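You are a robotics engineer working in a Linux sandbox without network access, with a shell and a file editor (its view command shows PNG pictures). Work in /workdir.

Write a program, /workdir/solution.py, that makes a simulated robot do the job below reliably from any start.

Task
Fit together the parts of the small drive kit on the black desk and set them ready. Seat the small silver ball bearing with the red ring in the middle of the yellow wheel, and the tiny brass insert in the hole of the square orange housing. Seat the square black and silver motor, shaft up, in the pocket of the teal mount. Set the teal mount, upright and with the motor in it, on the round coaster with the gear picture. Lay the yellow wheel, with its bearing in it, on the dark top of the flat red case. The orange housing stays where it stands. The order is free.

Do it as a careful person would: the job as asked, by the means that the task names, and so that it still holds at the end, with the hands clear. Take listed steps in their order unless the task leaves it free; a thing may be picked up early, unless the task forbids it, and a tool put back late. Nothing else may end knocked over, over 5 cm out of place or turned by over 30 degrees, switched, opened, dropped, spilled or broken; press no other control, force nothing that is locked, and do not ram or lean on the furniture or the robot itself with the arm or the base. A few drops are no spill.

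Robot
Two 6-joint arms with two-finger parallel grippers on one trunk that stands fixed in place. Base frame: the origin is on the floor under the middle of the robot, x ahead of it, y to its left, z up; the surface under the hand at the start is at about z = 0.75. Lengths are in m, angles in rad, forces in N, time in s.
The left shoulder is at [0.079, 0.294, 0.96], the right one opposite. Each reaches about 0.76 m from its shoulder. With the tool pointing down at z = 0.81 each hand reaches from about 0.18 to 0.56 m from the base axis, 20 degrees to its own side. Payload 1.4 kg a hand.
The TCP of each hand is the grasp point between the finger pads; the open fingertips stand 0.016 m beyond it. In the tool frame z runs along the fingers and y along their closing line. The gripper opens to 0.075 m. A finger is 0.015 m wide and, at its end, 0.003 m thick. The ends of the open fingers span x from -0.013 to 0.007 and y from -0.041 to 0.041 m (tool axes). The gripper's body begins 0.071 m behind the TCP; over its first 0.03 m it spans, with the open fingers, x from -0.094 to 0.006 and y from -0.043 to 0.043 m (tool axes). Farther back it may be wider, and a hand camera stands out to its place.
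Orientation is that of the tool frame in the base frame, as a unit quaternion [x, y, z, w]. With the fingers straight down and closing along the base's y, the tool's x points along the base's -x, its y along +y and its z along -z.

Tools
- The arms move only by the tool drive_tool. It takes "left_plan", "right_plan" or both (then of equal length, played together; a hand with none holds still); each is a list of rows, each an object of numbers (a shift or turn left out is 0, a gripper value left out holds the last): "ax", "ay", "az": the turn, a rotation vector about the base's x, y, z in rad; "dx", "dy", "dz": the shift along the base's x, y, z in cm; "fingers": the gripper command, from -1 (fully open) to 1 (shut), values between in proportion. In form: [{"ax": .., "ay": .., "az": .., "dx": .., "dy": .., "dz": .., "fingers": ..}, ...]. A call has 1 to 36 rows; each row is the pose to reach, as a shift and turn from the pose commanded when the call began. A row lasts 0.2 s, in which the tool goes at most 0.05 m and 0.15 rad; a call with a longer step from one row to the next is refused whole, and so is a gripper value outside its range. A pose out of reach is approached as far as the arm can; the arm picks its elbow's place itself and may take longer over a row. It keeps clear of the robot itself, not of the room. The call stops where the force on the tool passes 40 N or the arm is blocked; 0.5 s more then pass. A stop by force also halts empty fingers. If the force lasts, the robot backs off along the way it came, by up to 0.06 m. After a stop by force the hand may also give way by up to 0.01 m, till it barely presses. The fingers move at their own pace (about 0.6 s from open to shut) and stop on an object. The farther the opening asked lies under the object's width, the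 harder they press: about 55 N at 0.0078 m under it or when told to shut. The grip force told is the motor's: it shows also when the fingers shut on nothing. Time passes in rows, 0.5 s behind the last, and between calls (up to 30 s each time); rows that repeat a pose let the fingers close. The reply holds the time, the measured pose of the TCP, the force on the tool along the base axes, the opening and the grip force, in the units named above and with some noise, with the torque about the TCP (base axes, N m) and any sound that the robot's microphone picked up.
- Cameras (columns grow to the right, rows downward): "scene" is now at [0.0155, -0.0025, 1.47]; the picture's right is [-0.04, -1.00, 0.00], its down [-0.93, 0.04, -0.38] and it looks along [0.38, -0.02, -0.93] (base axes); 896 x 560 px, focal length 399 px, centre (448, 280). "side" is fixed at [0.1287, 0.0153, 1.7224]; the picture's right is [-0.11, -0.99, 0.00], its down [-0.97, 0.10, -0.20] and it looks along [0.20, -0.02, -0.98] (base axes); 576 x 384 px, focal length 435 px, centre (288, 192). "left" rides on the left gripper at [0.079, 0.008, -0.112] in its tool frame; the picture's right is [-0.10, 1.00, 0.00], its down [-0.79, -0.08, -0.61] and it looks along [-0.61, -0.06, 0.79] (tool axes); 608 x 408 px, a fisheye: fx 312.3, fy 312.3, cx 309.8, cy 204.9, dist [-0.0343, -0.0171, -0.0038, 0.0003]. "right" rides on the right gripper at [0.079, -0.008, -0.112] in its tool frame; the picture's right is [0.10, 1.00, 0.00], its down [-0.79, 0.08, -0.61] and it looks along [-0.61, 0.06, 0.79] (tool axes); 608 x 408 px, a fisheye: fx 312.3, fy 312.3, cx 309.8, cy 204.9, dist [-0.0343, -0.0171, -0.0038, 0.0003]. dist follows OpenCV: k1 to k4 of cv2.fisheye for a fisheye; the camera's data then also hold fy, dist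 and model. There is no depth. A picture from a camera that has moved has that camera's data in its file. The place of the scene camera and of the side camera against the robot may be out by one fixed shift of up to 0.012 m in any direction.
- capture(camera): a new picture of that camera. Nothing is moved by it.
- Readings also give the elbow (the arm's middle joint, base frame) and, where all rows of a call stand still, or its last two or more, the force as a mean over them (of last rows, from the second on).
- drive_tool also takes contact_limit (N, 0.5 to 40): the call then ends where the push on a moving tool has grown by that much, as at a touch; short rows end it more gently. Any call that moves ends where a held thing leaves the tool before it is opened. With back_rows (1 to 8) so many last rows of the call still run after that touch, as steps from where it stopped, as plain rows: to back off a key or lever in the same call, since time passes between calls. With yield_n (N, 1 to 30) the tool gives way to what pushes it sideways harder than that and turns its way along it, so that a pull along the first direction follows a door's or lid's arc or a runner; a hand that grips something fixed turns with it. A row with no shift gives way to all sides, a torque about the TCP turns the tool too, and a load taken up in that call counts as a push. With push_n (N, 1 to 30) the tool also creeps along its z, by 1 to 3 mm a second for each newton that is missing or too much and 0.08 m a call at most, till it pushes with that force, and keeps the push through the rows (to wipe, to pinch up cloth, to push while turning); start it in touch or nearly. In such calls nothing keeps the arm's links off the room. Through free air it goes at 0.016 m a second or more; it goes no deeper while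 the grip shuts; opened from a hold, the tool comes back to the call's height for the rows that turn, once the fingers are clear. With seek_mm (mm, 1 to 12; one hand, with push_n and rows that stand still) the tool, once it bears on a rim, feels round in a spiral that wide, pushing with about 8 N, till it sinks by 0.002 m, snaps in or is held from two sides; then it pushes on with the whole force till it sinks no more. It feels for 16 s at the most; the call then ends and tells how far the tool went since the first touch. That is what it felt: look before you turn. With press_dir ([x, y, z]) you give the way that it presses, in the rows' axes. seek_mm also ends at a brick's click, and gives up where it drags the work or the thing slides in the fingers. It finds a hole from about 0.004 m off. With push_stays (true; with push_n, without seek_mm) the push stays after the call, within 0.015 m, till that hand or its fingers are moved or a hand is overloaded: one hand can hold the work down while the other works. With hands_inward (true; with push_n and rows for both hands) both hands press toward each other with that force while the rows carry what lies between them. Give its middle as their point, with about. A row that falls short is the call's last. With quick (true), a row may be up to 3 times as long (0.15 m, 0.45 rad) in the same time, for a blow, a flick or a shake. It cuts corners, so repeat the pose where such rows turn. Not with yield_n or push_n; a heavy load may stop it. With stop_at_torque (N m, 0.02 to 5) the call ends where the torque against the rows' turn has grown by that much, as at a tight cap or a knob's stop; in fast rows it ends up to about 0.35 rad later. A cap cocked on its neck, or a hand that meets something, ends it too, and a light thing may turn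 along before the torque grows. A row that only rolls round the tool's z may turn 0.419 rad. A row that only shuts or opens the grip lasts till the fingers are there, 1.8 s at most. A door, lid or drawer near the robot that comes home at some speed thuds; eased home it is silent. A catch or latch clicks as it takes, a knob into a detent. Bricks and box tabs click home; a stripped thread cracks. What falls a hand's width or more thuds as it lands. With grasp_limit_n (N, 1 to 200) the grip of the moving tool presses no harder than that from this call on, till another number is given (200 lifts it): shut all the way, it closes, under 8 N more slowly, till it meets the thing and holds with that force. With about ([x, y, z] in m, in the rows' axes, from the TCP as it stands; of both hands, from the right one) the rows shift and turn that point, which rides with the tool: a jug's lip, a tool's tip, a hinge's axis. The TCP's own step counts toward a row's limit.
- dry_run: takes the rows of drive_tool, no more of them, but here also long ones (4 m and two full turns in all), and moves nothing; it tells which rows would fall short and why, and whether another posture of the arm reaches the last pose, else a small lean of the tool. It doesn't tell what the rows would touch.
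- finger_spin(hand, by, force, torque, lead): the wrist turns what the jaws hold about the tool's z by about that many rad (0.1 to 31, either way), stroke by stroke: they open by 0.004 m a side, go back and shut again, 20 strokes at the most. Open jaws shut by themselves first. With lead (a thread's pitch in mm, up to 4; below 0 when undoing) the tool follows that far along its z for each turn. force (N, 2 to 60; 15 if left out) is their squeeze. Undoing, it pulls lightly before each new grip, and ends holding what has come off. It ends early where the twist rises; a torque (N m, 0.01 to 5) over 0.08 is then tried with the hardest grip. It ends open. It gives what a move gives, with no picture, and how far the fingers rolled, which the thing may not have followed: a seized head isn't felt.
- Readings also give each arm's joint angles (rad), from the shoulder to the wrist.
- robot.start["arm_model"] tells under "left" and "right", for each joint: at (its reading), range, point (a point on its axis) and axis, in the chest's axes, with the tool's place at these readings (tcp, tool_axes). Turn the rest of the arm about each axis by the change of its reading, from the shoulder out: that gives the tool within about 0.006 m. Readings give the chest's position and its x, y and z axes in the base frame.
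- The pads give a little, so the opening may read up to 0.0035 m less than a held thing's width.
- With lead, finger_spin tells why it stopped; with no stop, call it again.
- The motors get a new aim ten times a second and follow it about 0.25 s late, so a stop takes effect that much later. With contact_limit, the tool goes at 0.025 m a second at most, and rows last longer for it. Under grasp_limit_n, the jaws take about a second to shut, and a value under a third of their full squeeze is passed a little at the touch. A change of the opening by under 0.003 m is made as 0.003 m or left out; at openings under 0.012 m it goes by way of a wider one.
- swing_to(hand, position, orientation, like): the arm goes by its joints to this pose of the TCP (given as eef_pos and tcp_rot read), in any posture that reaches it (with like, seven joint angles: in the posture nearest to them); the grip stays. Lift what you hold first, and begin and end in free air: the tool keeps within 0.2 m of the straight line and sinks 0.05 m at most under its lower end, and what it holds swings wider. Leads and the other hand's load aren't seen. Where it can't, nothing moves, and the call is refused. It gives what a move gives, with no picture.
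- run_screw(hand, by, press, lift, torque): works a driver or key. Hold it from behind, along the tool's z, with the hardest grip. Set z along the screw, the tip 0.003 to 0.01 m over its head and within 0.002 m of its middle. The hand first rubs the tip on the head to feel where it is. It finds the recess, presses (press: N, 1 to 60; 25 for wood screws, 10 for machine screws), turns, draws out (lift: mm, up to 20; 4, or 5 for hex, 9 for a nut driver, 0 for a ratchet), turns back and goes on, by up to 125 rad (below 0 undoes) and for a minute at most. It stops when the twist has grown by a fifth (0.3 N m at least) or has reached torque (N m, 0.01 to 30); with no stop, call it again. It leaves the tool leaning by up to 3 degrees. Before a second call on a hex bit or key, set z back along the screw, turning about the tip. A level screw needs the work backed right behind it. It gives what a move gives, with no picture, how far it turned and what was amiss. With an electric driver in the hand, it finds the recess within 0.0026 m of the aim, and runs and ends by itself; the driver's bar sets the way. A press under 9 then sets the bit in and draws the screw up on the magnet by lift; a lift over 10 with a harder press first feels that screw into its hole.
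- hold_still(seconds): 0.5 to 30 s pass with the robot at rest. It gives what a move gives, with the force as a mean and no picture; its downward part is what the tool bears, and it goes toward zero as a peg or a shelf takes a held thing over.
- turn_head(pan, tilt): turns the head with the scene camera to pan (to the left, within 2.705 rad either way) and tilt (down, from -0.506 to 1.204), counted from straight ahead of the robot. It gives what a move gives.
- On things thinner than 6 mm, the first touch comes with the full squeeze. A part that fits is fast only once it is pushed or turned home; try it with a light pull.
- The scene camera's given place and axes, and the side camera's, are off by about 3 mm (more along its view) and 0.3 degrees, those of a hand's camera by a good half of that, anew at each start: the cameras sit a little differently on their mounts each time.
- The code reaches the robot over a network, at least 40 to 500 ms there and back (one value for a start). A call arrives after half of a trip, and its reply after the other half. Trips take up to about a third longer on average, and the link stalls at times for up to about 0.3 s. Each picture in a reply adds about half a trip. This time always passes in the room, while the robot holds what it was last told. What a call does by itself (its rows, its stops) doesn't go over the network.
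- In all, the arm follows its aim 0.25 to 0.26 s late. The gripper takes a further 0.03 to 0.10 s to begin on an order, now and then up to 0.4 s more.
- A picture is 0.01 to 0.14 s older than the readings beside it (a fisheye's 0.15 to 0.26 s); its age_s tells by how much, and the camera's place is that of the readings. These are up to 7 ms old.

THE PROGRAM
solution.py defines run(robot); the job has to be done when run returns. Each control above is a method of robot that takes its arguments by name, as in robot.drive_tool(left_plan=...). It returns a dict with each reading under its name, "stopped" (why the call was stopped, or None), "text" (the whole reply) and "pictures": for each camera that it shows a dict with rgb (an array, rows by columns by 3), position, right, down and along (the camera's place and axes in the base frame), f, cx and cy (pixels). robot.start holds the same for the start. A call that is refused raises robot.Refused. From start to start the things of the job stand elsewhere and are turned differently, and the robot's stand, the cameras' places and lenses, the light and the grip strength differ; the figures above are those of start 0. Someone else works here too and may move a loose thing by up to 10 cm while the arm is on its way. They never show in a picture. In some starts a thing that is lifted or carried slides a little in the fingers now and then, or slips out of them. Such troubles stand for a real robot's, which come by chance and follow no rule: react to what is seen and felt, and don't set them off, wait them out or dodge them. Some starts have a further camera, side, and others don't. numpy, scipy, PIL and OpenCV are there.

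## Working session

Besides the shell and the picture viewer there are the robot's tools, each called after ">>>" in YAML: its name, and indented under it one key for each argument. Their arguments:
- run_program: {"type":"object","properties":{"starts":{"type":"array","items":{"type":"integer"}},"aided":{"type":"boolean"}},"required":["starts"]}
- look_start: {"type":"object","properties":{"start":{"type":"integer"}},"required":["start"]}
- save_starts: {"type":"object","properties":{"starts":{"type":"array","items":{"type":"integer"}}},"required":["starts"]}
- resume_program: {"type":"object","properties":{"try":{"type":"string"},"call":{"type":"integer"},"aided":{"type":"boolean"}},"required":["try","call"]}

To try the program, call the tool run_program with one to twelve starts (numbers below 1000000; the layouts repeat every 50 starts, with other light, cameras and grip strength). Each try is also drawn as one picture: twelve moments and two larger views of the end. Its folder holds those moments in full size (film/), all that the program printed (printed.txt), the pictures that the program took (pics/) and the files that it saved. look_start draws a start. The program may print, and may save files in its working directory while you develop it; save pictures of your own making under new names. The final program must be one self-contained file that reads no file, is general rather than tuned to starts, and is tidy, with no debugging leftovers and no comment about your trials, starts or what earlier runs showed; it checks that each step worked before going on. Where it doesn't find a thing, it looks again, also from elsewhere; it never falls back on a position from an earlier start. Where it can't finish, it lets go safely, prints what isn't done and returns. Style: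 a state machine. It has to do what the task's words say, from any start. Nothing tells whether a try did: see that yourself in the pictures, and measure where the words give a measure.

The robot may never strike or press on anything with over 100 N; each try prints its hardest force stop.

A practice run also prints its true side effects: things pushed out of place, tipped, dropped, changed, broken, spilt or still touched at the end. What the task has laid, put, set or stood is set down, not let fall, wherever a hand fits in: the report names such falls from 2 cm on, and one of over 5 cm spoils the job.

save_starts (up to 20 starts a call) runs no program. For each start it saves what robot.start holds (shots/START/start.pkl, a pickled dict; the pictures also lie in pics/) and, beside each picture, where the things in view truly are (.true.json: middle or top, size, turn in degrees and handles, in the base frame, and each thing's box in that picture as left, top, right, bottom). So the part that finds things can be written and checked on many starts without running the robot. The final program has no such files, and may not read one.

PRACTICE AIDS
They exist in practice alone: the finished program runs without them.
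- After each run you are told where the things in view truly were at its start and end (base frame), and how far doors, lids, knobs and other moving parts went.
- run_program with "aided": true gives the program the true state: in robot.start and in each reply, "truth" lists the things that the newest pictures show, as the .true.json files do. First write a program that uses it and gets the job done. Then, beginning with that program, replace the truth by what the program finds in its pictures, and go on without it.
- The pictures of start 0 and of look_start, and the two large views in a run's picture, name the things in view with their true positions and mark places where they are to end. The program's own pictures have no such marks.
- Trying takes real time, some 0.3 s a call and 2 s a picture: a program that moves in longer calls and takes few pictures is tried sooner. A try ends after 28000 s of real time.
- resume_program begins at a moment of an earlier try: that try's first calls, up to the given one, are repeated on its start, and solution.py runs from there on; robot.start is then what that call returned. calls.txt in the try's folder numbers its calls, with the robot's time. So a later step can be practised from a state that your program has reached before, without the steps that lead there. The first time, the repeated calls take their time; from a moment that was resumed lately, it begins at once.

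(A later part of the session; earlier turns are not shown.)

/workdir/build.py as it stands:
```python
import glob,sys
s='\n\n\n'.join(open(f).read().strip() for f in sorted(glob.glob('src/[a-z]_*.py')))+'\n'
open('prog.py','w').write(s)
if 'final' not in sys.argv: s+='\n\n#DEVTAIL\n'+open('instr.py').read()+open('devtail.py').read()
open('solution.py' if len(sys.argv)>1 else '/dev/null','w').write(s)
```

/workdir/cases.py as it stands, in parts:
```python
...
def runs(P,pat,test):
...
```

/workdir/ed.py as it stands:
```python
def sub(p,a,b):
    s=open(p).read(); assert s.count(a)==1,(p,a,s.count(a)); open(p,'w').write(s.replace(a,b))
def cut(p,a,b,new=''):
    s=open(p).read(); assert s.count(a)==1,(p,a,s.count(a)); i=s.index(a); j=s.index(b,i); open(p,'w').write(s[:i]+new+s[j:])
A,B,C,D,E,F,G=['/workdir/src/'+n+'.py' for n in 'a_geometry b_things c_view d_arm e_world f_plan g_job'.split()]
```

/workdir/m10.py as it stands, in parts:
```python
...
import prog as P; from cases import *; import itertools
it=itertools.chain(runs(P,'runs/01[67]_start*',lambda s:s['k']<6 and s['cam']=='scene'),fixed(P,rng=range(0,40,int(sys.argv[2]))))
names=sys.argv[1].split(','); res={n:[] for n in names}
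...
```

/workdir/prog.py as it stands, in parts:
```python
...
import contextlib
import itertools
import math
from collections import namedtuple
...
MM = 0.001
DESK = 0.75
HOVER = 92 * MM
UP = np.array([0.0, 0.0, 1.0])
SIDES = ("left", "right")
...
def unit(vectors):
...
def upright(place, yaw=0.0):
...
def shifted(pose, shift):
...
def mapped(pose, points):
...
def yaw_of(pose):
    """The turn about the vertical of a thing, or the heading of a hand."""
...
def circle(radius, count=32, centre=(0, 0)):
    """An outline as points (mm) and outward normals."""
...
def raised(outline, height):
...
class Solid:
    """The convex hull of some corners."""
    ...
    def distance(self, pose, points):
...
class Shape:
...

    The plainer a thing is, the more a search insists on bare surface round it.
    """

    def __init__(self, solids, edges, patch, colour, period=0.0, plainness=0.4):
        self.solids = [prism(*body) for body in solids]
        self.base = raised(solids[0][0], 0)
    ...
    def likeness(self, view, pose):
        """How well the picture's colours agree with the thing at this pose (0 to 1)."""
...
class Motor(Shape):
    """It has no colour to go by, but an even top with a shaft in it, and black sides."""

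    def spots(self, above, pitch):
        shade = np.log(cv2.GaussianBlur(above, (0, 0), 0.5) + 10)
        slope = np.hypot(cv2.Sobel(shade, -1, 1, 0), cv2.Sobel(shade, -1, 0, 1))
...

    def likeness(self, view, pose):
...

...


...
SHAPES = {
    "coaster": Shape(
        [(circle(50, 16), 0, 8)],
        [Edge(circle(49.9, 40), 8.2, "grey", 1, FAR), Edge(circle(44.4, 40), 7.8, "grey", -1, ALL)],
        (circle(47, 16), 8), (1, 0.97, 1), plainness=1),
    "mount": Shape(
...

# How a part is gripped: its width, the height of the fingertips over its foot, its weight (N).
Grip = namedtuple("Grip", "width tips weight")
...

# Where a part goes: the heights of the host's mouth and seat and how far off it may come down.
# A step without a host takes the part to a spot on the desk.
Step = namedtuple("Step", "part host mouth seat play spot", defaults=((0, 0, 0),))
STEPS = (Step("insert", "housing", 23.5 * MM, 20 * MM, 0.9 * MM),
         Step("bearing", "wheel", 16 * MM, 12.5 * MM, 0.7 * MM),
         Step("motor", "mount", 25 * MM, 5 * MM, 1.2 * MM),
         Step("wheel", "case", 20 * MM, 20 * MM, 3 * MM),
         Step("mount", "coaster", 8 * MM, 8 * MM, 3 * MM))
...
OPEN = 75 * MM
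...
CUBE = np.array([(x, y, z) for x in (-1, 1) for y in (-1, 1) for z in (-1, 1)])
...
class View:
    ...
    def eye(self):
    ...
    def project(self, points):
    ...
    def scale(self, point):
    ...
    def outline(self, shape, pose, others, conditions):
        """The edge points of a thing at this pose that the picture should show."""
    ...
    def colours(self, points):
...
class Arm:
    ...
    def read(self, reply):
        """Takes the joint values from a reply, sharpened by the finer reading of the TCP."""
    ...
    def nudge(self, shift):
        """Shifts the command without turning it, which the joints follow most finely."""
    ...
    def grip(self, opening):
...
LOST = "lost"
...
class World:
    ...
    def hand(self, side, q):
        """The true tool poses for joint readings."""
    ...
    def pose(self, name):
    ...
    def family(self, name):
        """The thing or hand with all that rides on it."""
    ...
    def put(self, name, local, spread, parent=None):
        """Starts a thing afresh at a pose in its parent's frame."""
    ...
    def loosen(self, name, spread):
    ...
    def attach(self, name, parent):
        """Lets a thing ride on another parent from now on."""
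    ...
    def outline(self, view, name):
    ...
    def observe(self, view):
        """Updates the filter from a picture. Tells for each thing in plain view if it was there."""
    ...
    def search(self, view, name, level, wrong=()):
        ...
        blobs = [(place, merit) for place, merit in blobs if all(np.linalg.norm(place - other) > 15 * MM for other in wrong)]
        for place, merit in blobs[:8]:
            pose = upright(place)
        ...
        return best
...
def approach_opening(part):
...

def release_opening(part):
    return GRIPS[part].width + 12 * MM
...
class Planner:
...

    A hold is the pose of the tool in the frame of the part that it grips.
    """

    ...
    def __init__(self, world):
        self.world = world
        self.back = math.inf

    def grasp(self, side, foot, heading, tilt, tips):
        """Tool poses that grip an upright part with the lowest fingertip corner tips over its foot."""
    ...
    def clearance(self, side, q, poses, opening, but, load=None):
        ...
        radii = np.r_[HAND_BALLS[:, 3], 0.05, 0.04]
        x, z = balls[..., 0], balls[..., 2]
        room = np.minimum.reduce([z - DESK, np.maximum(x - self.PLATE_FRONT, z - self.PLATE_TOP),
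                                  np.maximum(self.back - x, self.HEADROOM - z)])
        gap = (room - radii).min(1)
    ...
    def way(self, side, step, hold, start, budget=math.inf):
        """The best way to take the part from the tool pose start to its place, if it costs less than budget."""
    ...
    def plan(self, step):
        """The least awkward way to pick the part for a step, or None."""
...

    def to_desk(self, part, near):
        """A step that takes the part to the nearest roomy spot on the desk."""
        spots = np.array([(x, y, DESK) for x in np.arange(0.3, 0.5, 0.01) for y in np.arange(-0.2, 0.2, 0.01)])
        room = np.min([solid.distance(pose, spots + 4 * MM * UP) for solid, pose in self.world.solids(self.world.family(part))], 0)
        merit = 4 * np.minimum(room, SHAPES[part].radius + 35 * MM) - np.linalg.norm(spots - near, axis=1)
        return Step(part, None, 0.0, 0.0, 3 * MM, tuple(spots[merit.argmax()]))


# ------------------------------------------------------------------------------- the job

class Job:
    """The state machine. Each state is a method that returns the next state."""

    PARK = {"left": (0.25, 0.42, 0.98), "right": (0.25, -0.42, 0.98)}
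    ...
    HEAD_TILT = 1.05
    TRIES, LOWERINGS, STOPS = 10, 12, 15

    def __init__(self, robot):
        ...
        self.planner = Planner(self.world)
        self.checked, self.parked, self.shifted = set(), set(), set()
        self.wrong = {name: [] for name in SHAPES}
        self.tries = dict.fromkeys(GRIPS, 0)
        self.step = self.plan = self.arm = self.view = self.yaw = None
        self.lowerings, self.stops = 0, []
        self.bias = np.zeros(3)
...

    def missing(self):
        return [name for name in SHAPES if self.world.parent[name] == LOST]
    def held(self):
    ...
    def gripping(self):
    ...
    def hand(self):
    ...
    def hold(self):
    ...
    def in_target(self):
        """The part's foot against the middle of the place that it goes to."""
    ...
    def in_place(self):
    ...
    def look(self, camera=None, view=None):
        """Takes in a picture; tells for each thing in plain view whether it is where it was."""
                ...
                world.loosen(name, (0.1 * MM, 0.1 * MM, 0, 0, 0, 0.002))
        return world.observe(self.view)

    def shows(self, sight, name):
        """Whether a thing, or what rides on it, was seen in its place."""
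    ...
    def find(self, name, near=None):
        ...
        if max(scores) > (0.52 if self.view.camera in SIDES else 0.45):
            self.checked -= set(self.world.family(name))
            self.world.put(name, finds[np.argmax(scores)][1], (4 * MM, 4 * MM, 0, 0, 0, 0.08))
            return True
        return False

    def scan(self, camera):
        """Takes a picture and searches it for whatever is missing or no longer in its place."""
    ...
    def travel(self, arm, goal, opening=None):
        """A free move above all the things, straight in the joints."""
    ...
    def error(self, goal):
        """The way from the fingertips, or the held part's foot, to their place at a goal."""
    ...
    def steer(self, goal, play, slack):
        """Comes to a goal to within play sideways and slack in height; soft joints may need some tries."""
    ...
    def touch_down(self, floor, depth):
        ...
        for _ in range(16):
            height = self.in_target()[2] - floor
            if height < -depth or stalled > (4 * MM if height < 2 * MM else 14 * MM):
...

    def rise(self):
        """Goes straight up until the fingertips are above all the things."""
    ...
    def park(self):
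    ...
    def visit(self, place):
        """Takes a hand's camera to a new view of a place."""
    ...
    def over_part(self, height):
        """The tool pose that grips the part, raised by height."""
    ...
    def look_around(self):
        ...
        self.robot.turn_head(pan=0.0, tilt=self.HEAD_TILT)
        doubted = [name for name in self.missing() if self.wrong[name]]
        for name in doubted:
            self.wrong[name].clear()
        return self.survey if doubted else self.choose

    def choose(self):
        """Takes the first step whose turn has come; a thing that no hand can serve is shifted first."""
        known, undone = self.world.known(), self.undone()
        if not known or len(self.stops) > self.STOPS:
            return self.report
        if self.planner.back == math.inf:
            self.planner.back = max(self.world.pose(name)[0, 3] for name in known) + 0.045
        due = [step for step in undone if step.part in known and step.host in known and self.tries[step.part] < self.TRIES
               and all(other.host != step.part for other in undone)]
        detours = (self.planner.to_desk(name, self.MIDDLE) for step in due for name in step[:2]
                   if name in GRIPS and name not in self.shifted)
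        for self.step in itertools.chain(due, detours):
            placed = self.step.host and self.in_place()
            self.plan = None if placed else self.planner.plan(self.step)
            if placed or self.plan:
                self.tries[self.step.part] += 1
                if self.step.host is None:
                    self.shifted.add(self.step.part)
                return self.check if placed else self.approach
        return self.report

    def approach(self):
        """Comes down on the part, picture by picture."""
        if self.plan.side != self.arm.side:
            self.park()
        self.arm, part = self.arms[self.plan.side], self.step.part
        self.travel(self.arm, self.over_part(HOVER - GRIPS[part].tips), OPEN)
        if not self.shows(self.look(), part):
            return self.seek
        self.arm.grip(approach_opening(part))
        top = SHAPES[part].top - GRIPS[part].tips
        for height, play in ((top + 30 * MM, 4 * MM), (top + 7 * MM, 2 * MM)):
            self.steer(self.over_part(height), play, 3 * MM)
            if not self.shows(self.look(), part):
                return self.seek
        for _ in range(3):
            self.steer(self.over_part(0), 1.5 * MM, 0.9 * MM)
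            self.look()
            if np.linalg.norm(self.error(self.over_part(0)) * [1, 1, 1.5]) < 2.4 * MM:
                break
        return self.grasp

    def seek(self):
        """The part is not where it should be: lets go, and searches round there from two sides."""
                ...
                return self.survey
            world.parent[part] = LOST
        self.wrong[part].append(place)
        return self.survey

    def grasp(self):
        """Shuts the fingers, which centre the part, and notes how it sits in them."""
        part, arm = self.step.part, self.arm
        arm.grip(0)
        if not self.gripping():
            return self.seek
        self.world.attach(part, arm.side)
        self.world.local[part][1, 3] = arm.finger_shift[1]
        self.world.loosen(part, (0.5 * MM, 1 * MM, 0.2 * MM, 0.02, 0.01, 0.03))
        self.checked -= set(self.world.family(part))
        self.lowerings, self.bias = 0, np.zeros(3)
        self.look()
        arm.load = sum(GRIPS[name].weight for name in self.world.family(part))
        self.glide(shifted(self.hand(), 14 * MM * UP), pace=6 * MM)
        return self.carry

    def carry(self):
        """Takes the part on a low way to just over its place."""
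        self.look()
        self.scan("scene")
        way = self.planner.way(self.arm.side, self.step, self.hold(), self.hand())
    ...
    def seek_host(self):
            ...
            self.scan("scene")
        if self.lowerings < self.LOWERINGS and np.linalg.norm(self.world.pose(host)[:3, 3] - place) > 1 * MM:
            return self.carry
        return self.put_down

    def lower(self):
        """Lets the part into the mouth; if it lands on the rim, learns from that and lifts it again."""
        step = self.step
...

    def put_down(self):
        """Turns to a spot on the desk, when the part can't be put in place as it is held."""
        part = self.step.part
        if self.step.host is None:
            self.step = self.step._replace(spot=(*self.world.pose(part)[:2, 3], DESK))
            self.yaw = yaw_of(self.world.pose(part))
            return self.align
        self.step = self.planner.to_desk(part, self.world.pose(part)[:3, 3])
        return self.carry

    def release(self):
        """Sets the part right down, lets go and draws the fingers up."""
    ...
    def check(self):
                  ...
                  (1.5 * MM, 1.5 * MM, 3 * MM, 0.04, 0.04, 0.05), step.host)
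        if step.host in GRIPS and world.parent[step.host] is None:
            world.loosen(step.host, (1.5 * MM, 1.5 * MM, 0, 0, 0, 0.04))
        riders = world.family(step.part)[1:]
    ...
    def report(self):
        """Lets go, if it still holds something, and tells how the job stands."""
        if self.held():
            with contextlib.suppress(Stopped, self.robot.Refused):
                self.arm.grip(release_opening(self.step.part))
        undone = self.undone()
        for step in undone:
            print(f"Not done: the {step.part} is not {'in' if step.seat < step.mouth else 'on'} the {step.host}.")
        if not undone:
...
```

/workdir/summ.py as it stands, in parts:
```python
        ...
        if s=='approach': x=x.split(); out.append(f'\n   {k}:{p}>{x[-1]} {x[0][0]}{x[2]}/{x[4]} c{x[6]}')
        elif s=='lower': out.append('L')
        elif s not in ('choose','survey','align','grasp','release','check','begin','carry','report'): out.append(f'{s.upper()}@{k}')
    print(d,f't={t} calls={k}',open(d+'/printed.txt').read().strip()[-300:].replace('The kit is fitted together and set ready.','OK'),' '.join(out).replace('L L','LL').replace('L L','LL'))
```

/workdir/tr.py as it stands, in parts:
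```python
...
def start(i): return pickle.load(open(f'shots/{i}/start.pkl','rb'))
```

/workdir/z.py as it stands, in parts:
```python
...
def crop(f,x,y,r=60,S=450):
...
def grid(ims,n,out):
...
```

```bash
cd /workdir && export OMP_NUM_THREADS=1 OPENBLAS_NUM_THREADS=1 && cat > e5.py <<'E'
from ed import *
# search
sub(B,'''    The plainer a thing is, the more a search insists on bare surface round it.
    """
''','''    The plainer a thing is, the more a search insists on bare surface round it.
    """

    CANDIDATES = 8
''')
sub(B,'''and black sides."""
''','''and black sides."""

    CANDIDATES = 24
''')
sub(E,'blobs[:8]','blobs[:shape.CANDIDATES]')
# grips
cut(B,'# How a part is gripped','# Where a part goes','''# How a part is gripped: its width, the height of the fingertips over its foot and how far that
# may be off, and its weight (N).
Grip = namedtuple("Grip", "width tips leeway weight")
GRIPS = {"insert": Grip(9 * MM, 4.3 * MM, 1.5 * MM, 0.0), "bearing": Grip(22 * MM, 4 * MM, 1.3 * MM, 0.1),
         "motor": Grip(42 * MM, 23 * MM, 3 * MM, 2.5), "wheel": Grip(44 * MM, 4 * MM, 3.5 * MM, 0.3),
         "mount": Grip(56 * MM, 9 * MM, 3 * MM, 0.4)}

''')
# planner
sub(F,'''    A hold is the pose of the tool in the frame of the part that it grips.
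''','''    A hold is the pose of the tool in the frame of the part that it grips. Ground holds the places
    where things have stood on the desk. Tall things may stand behind the kit, so above HEADROOM
    the hand stays in front of back, but for a narrow bay round a thing that lies farther off.
''')
sub(F,'''        self.back = math.inf
''','''        self.back = math.inf
        self.ground = []
''')
sub(F,'''        x, z = balls[..., 0], balls[..., 2]
''','''        x, y, z = np.moveaxis(balls, -1, 0)
        back = self.back
        for name in self.world.known():
            place = self.world.pose(name)[:3, 3]
            back = np.maximum(back, place[0] + 35 * MM - np.maximum(0, np.abs(y - place[1]) - 60 * MM))
''')
sub(F,'np.maximum(self.back - x, self.HEADROOM - z)','np.maximum(back - x, self.HEADROOM - z)')
s=open(F).read(); i=s.index('    def to_desk')
open(F,'w').write(s[:i]+'''    def to_desk(self, part, near):
        """Steps that take the part to roomy spots on the desk, the nearest first."""
        spots = np.array([(x, y, DESK) for x in np.arange(0.2, 0.7, 0.01) for y in np.arange(-0.35, 0.35, 0.01)])
        desk = Solid((np.array(self.ground)[:, None] + 6 * MM * CUBE).reshape(-1, 3))
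        spots = spots[desk.distance(np.eye(4), spots) < 0]
        solids = self.world.solids(self.world.family(part))
        room = np.min([solid.distance(pose, spots + 4 * MM * UP) for solid, pose in solids], 0)
        merit = 4 * np.minimum(room, SHAPES[part].radius + 35 * MM) - np.linalg.norm(spots - near, axis=1)
        for _ in range(3):
            spot = spots[merit.argmax()]
            merit[np.linalg.norm(spots - spot, axis=1) < 40 * MM] -= 1
            yield Step(part, None, 0.0, 0.0, 3 * MM, tuple(spot))
''')
# job
sub(G,'TRIES, LOWERINGS, STOPS = 10, 12, 15','TRIES, GRASPS, LOWERINGS, STOPS = 10, 4, 12, 15')
sub(G,'self.checked, self.parked, self.shifted = set(), set(), set()','self.checked, self.doubted, self.parked, self.shifted = set(), set(), set(), set()')
sub(G,'self.step = self.plan = self.arm = self.view = self.yaw = None','self.step = self.plan = self.arm = self.view = self.yaw = self.origin = None')
sub(G,'self.lowerings, self.stops = 0, []','self.grasps, self.lowerings, self.stops = 0, 0, []')
sub(G,'''        return world.observe(self.view)

    def shows''','''        sight = world.observe(self.view)
        if camera in SIDES:
            self.doubted = {name for name in SHAPES if not sight.get(name, name not in self.doubted)}
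        return sight

    def shows''')
sub(G,'''            self.checked -= set(self.world.family(name))
''','''            self.checked -= set(self.world.family(name))
            self.doubted.add(name)
''')
sub(G,'''    def scan(self, camera):''','''    def rule_out(self, name, place):
        """Gives a thing up as lost, and searches for it at that place no more."""
        self.world.parent[name] = LOST
        self.wrong[name].append(place)

    def scan(self, camera):''')
sub(G,'''        doubted = [name for name in self.missing() if self.wrong[name]]
        for name in doubted:
            self.wrong[name].clear()
        return self.survey if doubted else self.choose
''','''        ruled_out = [name for name in self.missing() if self.wrong[name]]
        for name in ruled_out:
            self.wrong[name].clear()
        return self.survey if ruled_out else self.choose
''')
cut(G,'    def choose(self)','    def seek(self)','''    def choose(self):
        """Takes the first step whose turn has come and that a hand can do."""
        world, planner = self.world, self.planner
        if not self.due() or len(self.stops) > self.STOPS:
            return self.report
        places = {name: world.pose(name)[:3, 3] for name in world.known() if world.parent[name] is None}
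        planner.ground += [place * (1 - UP) + DESK * UP for name, place in places.items() if name not in self.doubted]
        if planner.back == math.inf:
            planner.back = max((place[0] for name, place in places.items() if name not in GRIPS), default=0.45) + 0.045
        for self.step in self.due():
            placed = self.in_place()
            self.plan = None if placed else planner.plan(self.step)
            if placed or self.plan:
                self.tries[self.step.part] += 1
                return self.check if placed else self.approach
        return self.inspect if self.doubted & set(places) else self.make_way

    def inspect(self):
        """No step can be done as things seem to stand: looks closely at one that is in doubt."""
        name = next(name for name in self.world.known() if name in self.doubted and self.world.parent[name] is None)
        place = self.world.pose(name)[:3, 3]
        self.visit(place + SHAPES[name].top * UP)
        if self.look().get(name) is False and self.inspections < self.TRIES:
            self.rule_out(name, place)
        self.inspections += 1
        self.doubted.discard(name)
        return self.survey if self.inspections < 2 * self.TRIES else self.make_way

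    def make_way(self):
        """Takes a part or host that no hand can serve where it stands to a better spot."""
        for name in (name for step in self.due() for name in step[:2] if name in GRIPS and name not in self.shifted):
            for self.step in self.planner.to_desk(name, self.MIDDLE):
                self.plan = self.planner.plan(self.step)
                if self.plan:
                    self.shifted.add(name)
                    return self.approach
        return self.report

    def approach(self):
        """Comes down to just over the part, picture by picture."""
        if self.plan.side != self.arm.side:
            self.park()
        self.arm, part = self.arms[self.plan.side], self.step.part
        self.travel(self.arm, self.over_part(HOVER - GRIPS[part].tips), OPEN)
        if not self.shows(self.look(), part):
            return self.seek
        self.arm.grip(approach_opening(part))
        top = SHAPES[part].top - GRIPS[part].tips
        for height, play in ((top + 30 * MM, 4 * MM), (top + 7 * MM, 2 * MM)):
            self.steer(self.over_part(height), play, 3 * MM)
            if not self.shows(self.look(), part):
                return self.seek
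        self.grasps = 0
        return self.close_in

    def close_in(self):
        """Brings the open fingers to both sides of the part."""
        for _ in range(3):
            self.steer(self.over_part(0), 1.5 * MM, 0.9 * MM)
            self.look()
            if np.linalg.norm(self.error(self.over_part(0)) * [1, 1, 1.5]) < 2.4 * MM:
                break
        return self.grasp

''')
sub(G,'self.grasps, self.lowerings, self.stops = 0, 0, []','self.grasps, self.lowerings, self.inspections, self.stops = 0, 0, 0, []')
sub(G,'''    def missing(self):''','''    def due(self):
        """The steps whose turn has come."""
        known, undone = self.world.known(), self.undone()
        return [step for step in undone if step.part in known and step.host in known
                and self.tries[step.part] < self.TRIES and all(other.host != step.part for other in undone)]

    def missing(self):''')
sub(G,'''            world.parent[part] = LOST
        self.wrong[part].append(place)
''','''            world.parent[part] = LOST
        self.rule_out(part, place)
''')
cut(G,'    def grasp(self)','        self.checked -= set(self.world.family(part))\n        self.lowerings','''    def grasp(self):
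        """Shuts the fingers, which centre the part; takes it anew if they have come too high or low on it."""
        part, arm, world = self.step.part, self.arm, self.world
        self.origin, parent = world.pose(part)[:3, 3], world.parent[part]
        arm.grip(0)
        if not self.gripping():
            if self.tries[part] > 2:
                self.wrong[part].append(self.origin)
            return self.seek
        askew = abs(self.error(self.over_part(0))[2]) > GRIPS[part].leeway
        world.attach(part, arm.side)
        world.local[part][1, 3] = arm.finger_shift[1]
        self.grasps += 1
        if askew and self.grasps < self.GRASPS:
            arm.grip(approach_opening(part))
            world.attach(part, parent)
            world.loosen(part, (1 * MM, 1 * MM, 0, 0, 0, 0.03))
            return self.close_in
        world.loosen(part, (0.5 * MM, 1 * MM, 0.2 * MM, 0.02, 0.01, 0.03))
''')
sub(G,'''        self.checked -= set(self.world.family(part))
        self.lowerings''','''        self.checked -= set(world.family(part))
        self.lowerings''')
sub(G,'for name in self.world.family(part))\n        self.glide','for name in world.family(part))\n        self.glide')
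sub(G,'''        if self.lowerings < self.LOWERINGS and np.linalg.norm(self.world.pose(host)[:3, 3] - place) > 1 * MM:
            return self.carry
        return self.put_down
''','''        if self.lowerings < self.LOWERINGS and np.linalg.norm(self.world.pose(host)[:3, 3] - place) > 1 * MM:
            return self.carry
        if self.tries[self.step.part] > 1:
            self.rule_out(host, place)
        return self.put_down
''')
cut(G,'    def put_down(self)','    def release','''    def put_down(self):
        """Turns to a spot on the desk, when the part can't be put in place as it is held."""
        part = self.step.part
        for self.step in self.planner.to_desk(part, self.origin):
            if self.planner.way(self.arm.side, self.step, self.hold(), self.hand()):
                return self.carry
        self.step = self.step._replace(spot=(*self.world.pose(part)[:2, 3], DESK))
        self.yaw = yaw_of(self.world.pose(part))
        return self.align

''')
cut(G,'            height = self.in_target()[2] - floor','    def rise','''            start = self.in_target()
            height = start[2] - floor
            if height < -depth or stalled > (4 * MM if height < 2 * MM else 14 * MM):
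                return
            sink = np.clip(height + 2.5 * MM, 2.5 * MM, 6 * MM)
            self.arm.nudge(-sink * UP)
            gone = start - self.in_target()
            stalled = stalled + sink - gone[2] + np.hypot(*gone[:2]) if gone[2] < 0.4 * sink else 0.0

''')
sub(G,'if step.host in GRIPS and world.parent[step.host] is None:\n            world.loosen(step.host, (1.5 * MM, 1.5 * MM, 0, 0, 0, 0.04))','if step.host and world.parent[step.host] is None:\n            world.loosen(step.host, (2 * MM, 2 * MM, 0, 0, 0, 0.04))')
sub(G,'''        if self.held():
            with contextlib.suppress(Stopped, self.robot.Refused):
                self.arm.grip(release_opening(self.step.part))
''','''        with contextlib.suppress(Stopped, self.robot.Refused):
            if self.held():
                self.arm.grip(release_opening(self.step.part))
            self.park()
''')
sub(G,'"""Lets go, if it still holds something, and tells how the job stands."""','"""Lets go, if it still holds something, clears the desk of the hands and tells how the job stands."""')
sub(A,'import itertools\n','')
E
python e5.py && python build.py dev && grep -n "itertools" prog.py; sed -i "s/elif s not in ('choose'/elif s not in ('close_in','choose'/" summ.py && python - <<'E'
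import re
s=open('/workdir/summ.py').read()
s=s.replace("elif s=='lower': out.append('L')","elif s=='lower': out.append('L')\n        elif s=='grasp': out.append('g')").replace(".replace('L L','LL').replace('L L','LL')",".replace('L L','LL').replace('L L','LL').replace('g g','gg').replace('g g','gg')")
open('/workdir/summ.py','w').write(s)
E
cat t6.py
```

```text
from prog import *; from tr import *; from t_search import TN,R; import time,sys
for i in range(int(sys.argv[1]),int(sys.argv[2])):
    r=R(); r.start=start(i); J=Job(r); T=truth(i); W=J.world
    if any(TN[n] not in T for n in SHAPES if n!='insert'): print(i,'missing'); continue
    for n in SHAPES:
        if TN[n] in T: W.put(n,upright([*T[TN[n]]['centre'][:2],.75],np.radians(T[TN[n]]['yaw'])),[0]*6)
    J.planner.back=max(W.pose(n)[0,3] for n in W.local)+.045; out=[]; t0=time.time()
    for s in STEPS:
        if s.part not in W.local: out.append(' '*22); continue
        p=J.planner.plan(s); x=''
        if p:
            J.step,J.plan,J.arm=s,p,J.arms[p.side]
            J.arm.q=W.joints(p.side,J.over_part(0))[0]; e0=J.arm.q[2]; W.attach(s.part,p.side); J.arm.opening=GRIPS[s.part].width
            J.arm.q=W.joints(p.side,shifted(J.hand(),14*MM*UP))[0]
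            w=J.planner.way(p.side,s,J.hold(),J.hand()); J.yaw=w.yaw; g=J.over_host(s.mouth+14*MM); rt=w.corners
            x=f' h{np.degrees(wrapped(p.heading)):.0f}>{np.degrees(yaw_of(g)):.0f} e{min(e0,W.joints(p.side,g)[0][2]):.2f} '+(f'r{(rt[2]-g)[2,3]*1000:.0f}' if rt else 'NOROUTE')
        out.append(f'{s.part[:3]} '+(f'{p.side[0]}{np.degrees(p.tilt):3.0f} c{p.cost:.1f}' if p else 'NONE    ')+x)
        W.put(s.part,upright([0,0,s.seat]),[0]*6,s.host)
    print(i,' | '.join(out),f'{time.time()-t0:.1f}s',flush=True)
```

```bash
cd /workdir && export OMP_NUM_THREADS=1 OPENBLAS_NUM_THREADS=1 && python - <<'E'
from ed import *
sub(F,'''        desk = Solid((np.array(self.ground)[:, None] + 6 * MM * CUBE).reshape(-1, 3))
''','''        ground = np.array(self.ground + [near]) * (1 - UP) + DESK * UP
        desk = Solid((ground[:, None] + 6 * MM * CUBE).reshape(-1, 3))
''')
sub(G,'[place * (1 - UP) + DESK * UP for name, place','[place for name, place')
sub(G,'''        part = self.step.part
        for self.step in self.planner.to_desk(part, self.origin):
            if self.planner.way(self.arm.side, self.step, self.hold(), self.hand()):
''','''        part = self.step.part
        self.lowerings += 1
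        for self.step in self.planner.to_desk(part, self.origin):
            if self.lowerings < 2 * self.LOWERINGS and self.planner.way(self.arm.side, self.step, self.hold(), self.hand()):
''')
E
python build.py dev; cat > m11.py <<'E'
"""false acceptance of empty seats"""
import prog as P; from cases import *; from collections import Counter
n=Counter(); bad=[]
for step in P.STEPS[:3]:
  if step.part not in sys.argv[1]: continue
  def test(s): return s['cam'] in P.SIDES and s['seen'].get(step.host) and s['parent'][step.part] is None and s['parent'][step.host] is None
  for label,J,W,v,T in runs(P,'runs/01[67]_start*',test):
    if v.scale(W.pose(step.host)[:3,3])<1100: continue
    W.put(step.part,P.upright((0,0,step.seat)),(.0015,.0015,.003,.04,.04,.05),step.host); J.step=step
    s=W.observe(v).get(step.part); n[step.part,s]+=1
    if s: bad.append(f'{label} {step.part[:3]} {(J.in_target()*1000).round(1)} {J.in_place()} like {P.SHAPES[step.part].likeness(v,W.pose(step.part)):.2f}')
print(n); print('\n'.join(bad[:25]))
E
(timeout 570 python m11.py insert,motor > /tmp/a.txt 2>&1 & timeout 570 python m11.py bearing > /tmp/b.txt 2>&1; wait); cat /tmp/a.txt /tmp/b.txt
```

```text
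Counter({('motor', None): 124, ('motor', False): 66, ('motor', True): 56, ('insert', False): 28, ('insert', True): 12, ('insert', None): 4})
016.10:6l ins [-0.2 -1.1 19.4] True like 0.18
016.10:9l ins [ 0.6 -1.5 20.7] True like 0.16
016.10:13l ins [ 1.  -1.6 21.6] True like 0.15
016.9:9l ins [-1.6 -1.9 16.8] False like 0.30
016.9:11l ins [-1.5 -1.8 16.8] False like 0.34
017.14:6l ins [-0.6  0.6 18. ] False like 0.51
017.14:9l ins [-0.4  0.  20.4] True like 0.45
017.14:11l ins [-0.3  0.3 20.1] True like 0.41
017.14:14l ins [-0.6  0.7 19.1] True like 0.31
017.21:11l ins [-0.8  0.8 15.5] False like 0.12
017.21:15l ins [-0.3  0.5 15.7] False like 0.29
017.22:13l ins [-1.6  0.  28.9] False like 0.35
016.10:9l mot [ 1.   2.8 -6.9] False like 0.01
016.10:87l mot [-2.2  5.  -2.1] False like 0.00
016.10:91r mot [ 2.5 -5.  -3.1] False like 0.00
016.10:96r mot [-0.4 -3.7  2.6] False like 0.00
016.10:100r mot [ 2.1 -4.8  2.2] False like 0.01
016.10:103r mot [ 2.4 -5.5  1.2] False like 0.00
016.10:105r mot [ 2.6 -5.9  0.2] False like 0.00
016.10:110r mot [ 2.8 -6.7 -0.6] False like 0.00
016.11:81r mot [-1.9 -3.8 -5.8] False like 0.00
016.8:34l mot [-1.5  5.6 -0.1] False like 0.00
016.8:76r mot [-2.6 -3.9 -4.9] False like 0.00
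017.12:42r mot [-3.9  1.9  3.4] True like 0.00
017.12:45r mot [-4.2  2.7  0.7] False like 0.00
Counter({('bearing', False): 175, ('bearing', None): 44})
```

```bash
cd /workdir && export OMP_NUM_THREADS=1 OPENBLAS_NUM_THREADS=1 && cat > m12.py <<'E'
import prog as P; from cases import *; from collections import defaultdict; from z import *
L=defaultdict(list)
def test(s): return s['cam'] in P.SIDES
for label,J,W,v,T in runs(P,'runs/01[67]_start*',test):
    for n in W.known():
        pose=W.pose(n)
        if TN[n] not in T or v.scale(pose[:3,3])<1100 or W.outline(v,n).share<.6 or P.unit(v.eye-pose[:3,3])[2]<P.STEEP: continue
        if np.hypot(*(pose[:2,3]-T[TN[n]]['centre'][:2]))>.02: continue
        par=W.parent[n]; col=np.median(v.colours(P.mapped(pose,P.SHAPES[n].patch)),0)
        L[n,'hand' if par in P.SIDES else par].append((P.SHAPES[n].likeness(v,pose),label,col))
        if n=='housing' and W.parent['insert'] is None:
            ip=P.shifted(pose,P.UP*.02); L['empty',n].append((P.SHAPES['insert'].likeness(v,ip),label,np.median(v.colours(P.mapped(ip,P.SHAPES['insert'].patch)),0)))
pickle.dump(dict(L),open('m12.pkl','wb'))
np.set_printoptions(precision=2)
for k,x in sorted(L.items(),key=str): print(k,len(x),np.quantile([a[0] for a in x],[0,.02,.1,.5,.9,1]),[a[1] for a in sorted(x,key=lambda a:a[0])[:3]])
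E
timeout 570 python m12.py
```

```text
('bearing', 'hand') 239 [0.22 0.37 0.45 0.55 0.7  1.  ] ['017.15:65l', '017.15:67l', '017.15:181l']
('bearing', 'wheel') 97 [0.34 0.43 0.57 0.89 1.   1.  ] ['017.20:283l', '016.9:75l', '017.20:277l']
('bearing', None) 203 [0.22 0.47 0.56 0.95 1.   1.  ] ['017.15:63l', '017.15:56l', '017.20:52l']
('case', None) 124 [0.8  0.87 0.95 0.99 1.   1.  ] ['017.19:149l', '017.19:143l', '017.19:141l']
('coaster', None) 119 [0.99 1.   1.   1.   1.   1.  ] ['017.19:179r', '017.19:85r', '017.19:80r']
('empty', 'housing') 37 [0.3  0.31 0.49 0.91 0.99 0.99] ['017.14:14l', '017.14:11l', '017.14:9l']
('housing', None) 536 [0.3  0.53 0.69 0.99 1.   1.  ] ['016.11:152l', '017.22:84l', '016.8:134l']
('insert', 'housing') 430 [0.29 0.3  0.41 0.99 1.   1.  ] ['017.13:99l', '017.13:117l', '017.13:83l']
('insert', None) 62 [0.37 0.94 0.98 1.   1.   1.  ] ['017.22:6l', '016.8:13l', '016.8:11l']
('motor', 'hand') 95 [0.18 0.2  0.26 0.5  0.8  0.91] ['017.21:74r', '017.21:72r', '017.18:172r']
('motor', 'mount') 177 [0.09 0.31 0.7  0.95 0.99 1.  ] ['017.17:155l', '017.17:157l', '017.17:148l']
('motor', None) 82 [0.75 0.77 0.82 0.92 0.99 1.  ] ['016.10:110r', '017.21:62r', '016.11:83r']
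('mount', 'coaster') 5 [0.98 0.98 0.98 0.99 1.   1.  ] ['017.18:270r', '017.14:195r', '017.16:203r']
('mount', 'hand') 5 [1. 1. 1. 1. 1. 1.] ['017.13:267l', '017.13:272l', '017.13:270l']
('mount', None) 219 [0.86 0.94 0.97 1.   1.   1.  ] ['017.17:37l', '017.22:43l', '017.21:36l']
('wheel', 'case') 17 [0.99 0.99 0.99 1.   1.   1.  ] ['017.20:289l', '017.23:147l', '017.12:147l']
('wheel', 'hand') 8 [0.98 0.98 0.99 0.99 0.99 0.99] ['017.20:283l', '017.20:275l', '017.20:277l']
('wheel', None) 321 [0.41 0.58 0.95 1.   1.   1.  ] ['016.9:29l', '016.9:22l', '016.9:24l']
```

```bash
cd /workdir && export OMP_NUM_THREADS=1 OPENBLAS_NUM_THREADS=1 && cat > m13.py <<'E'
import prog as P; from cases import *; from collections import defaultdict; from z import *
ims=defaultdict(dict); rows=[]
def test(s): return s['cam'] in P.SIDES and s['seen'].get('housing') and s['parent']['insert'] in (None,'housing')
for label,J,W,v,T in runs(P,'runs/01[67]_start*',test):
    H=W.pose('housing')
    if v.scale(H[:3,3])<1100 or W.outline(v,'housing').share<.6 or P.unit(v.eye-H[:3,3])[2]<P.STEEP: continue
    full=W.parent['insert']=='housing'; ip=W.pose('insert') if full else P.shifted(H,P.UP*.02)
    if not full: W.put('insert',P.upright((0,0,.02)),[0]*6,'housing')
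    if W.outline(v,'insert').share<.6: continue
    a=v.colours(P.mapped(ip,P.SHAPES['insert'].patch)); b=v.colours(P.mapped(H,P.raised(P.circle(8.5,16),23.5)))
    rows.append((label,full,a,b))
    p=ip[:3,3]+P.UP*.007; im=crop(v.rgb[...,::-1].astype(np.uint8),*v.project(p),int(.016*v.scale(p)),130); cv2.putText(im,label,(2,12),0,.38,(0,0,0))
    ims[label.split(':')[0]].setdefault(full,[]).append(im)
pickle.dump(rows,open('m13.pkl','wb')); out=[]
for r,d in ims.items():
    for f,n in ((False,2),(True,4)):
        x=d.get(f,[]); x=[x[i*len(x)//n] for i in range(n)] if x else [np.zeros((130,130,3),np.uint8)]*n; out+=x
grid(out,12,'v/a.png')
E
timeout 570 python m13.py
```

```text
(no output)
```

View /workdir/v/a.png

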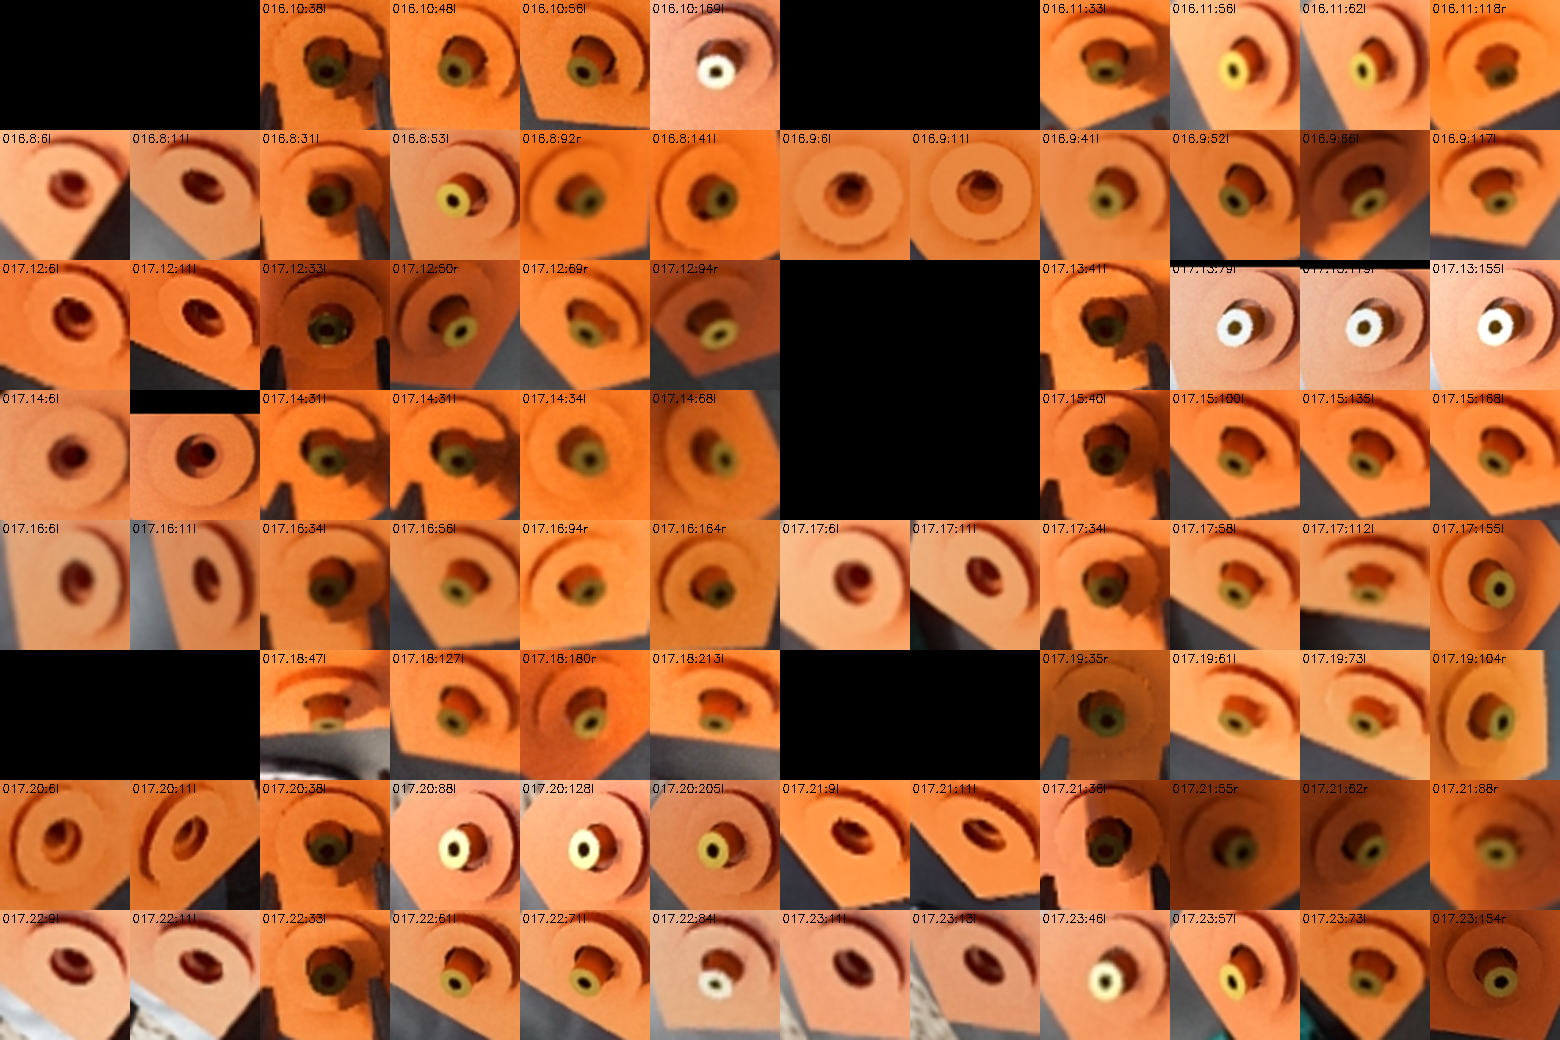

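```bash
cd /workdir && ls && wc -l src/*.py
```

```text
V.pkl
a6.py
ba.py
build.py
cal.py
cam.py
cases.py
dev.py
devtail.py
e1.py
e2.py
e3.py
e4.py
e5.py
ed.py
em.py
em2.py
exp.sh
fing.py
g1.py
good_012.py
held.py
instr.py
j2.py
j3.py
j4.py
j5.py
j6.py
joints.py
kin.py
lg.py
m1.py
m10.py
m11.py
m12.pkl
m12.py
m13.pkl
m13.py
m2.py
m3.py
m4.py
m5.pkl
m5.py
m6.py
m7.py
m8.py
m9.py
motor_cases.pkl
p1.py
p2.py
p3.py
p4.py
p5.py
p6.py
p7.py
p8.py
pic.py
pics
prog.py
r11.sh
replay.py
runs
shots
show.py
snap.py
solution.py
src
src_012
src_015
src_016
src_old007
start0
summ.py
sv.py
t10.py
t11.py
t12.py
t13.py
t14.py
t15.py
t16.py
t2.py
t3.py
t4.py
t5.py
t6.py
t7.py
t8.py
t9.py
t_search.py
tr.py
tv.sh
v
vis.py
x1.py
x2.py
x3.py
x4.py
z.py
  131 src/a_geometry.py
  179 src/b_things.py
  172 src/c_view.py
  139 src/d_arm.py
  291 src/e_world.py
  170 src/f_plan.py
  502 src/g_job.py
 1584 total
```

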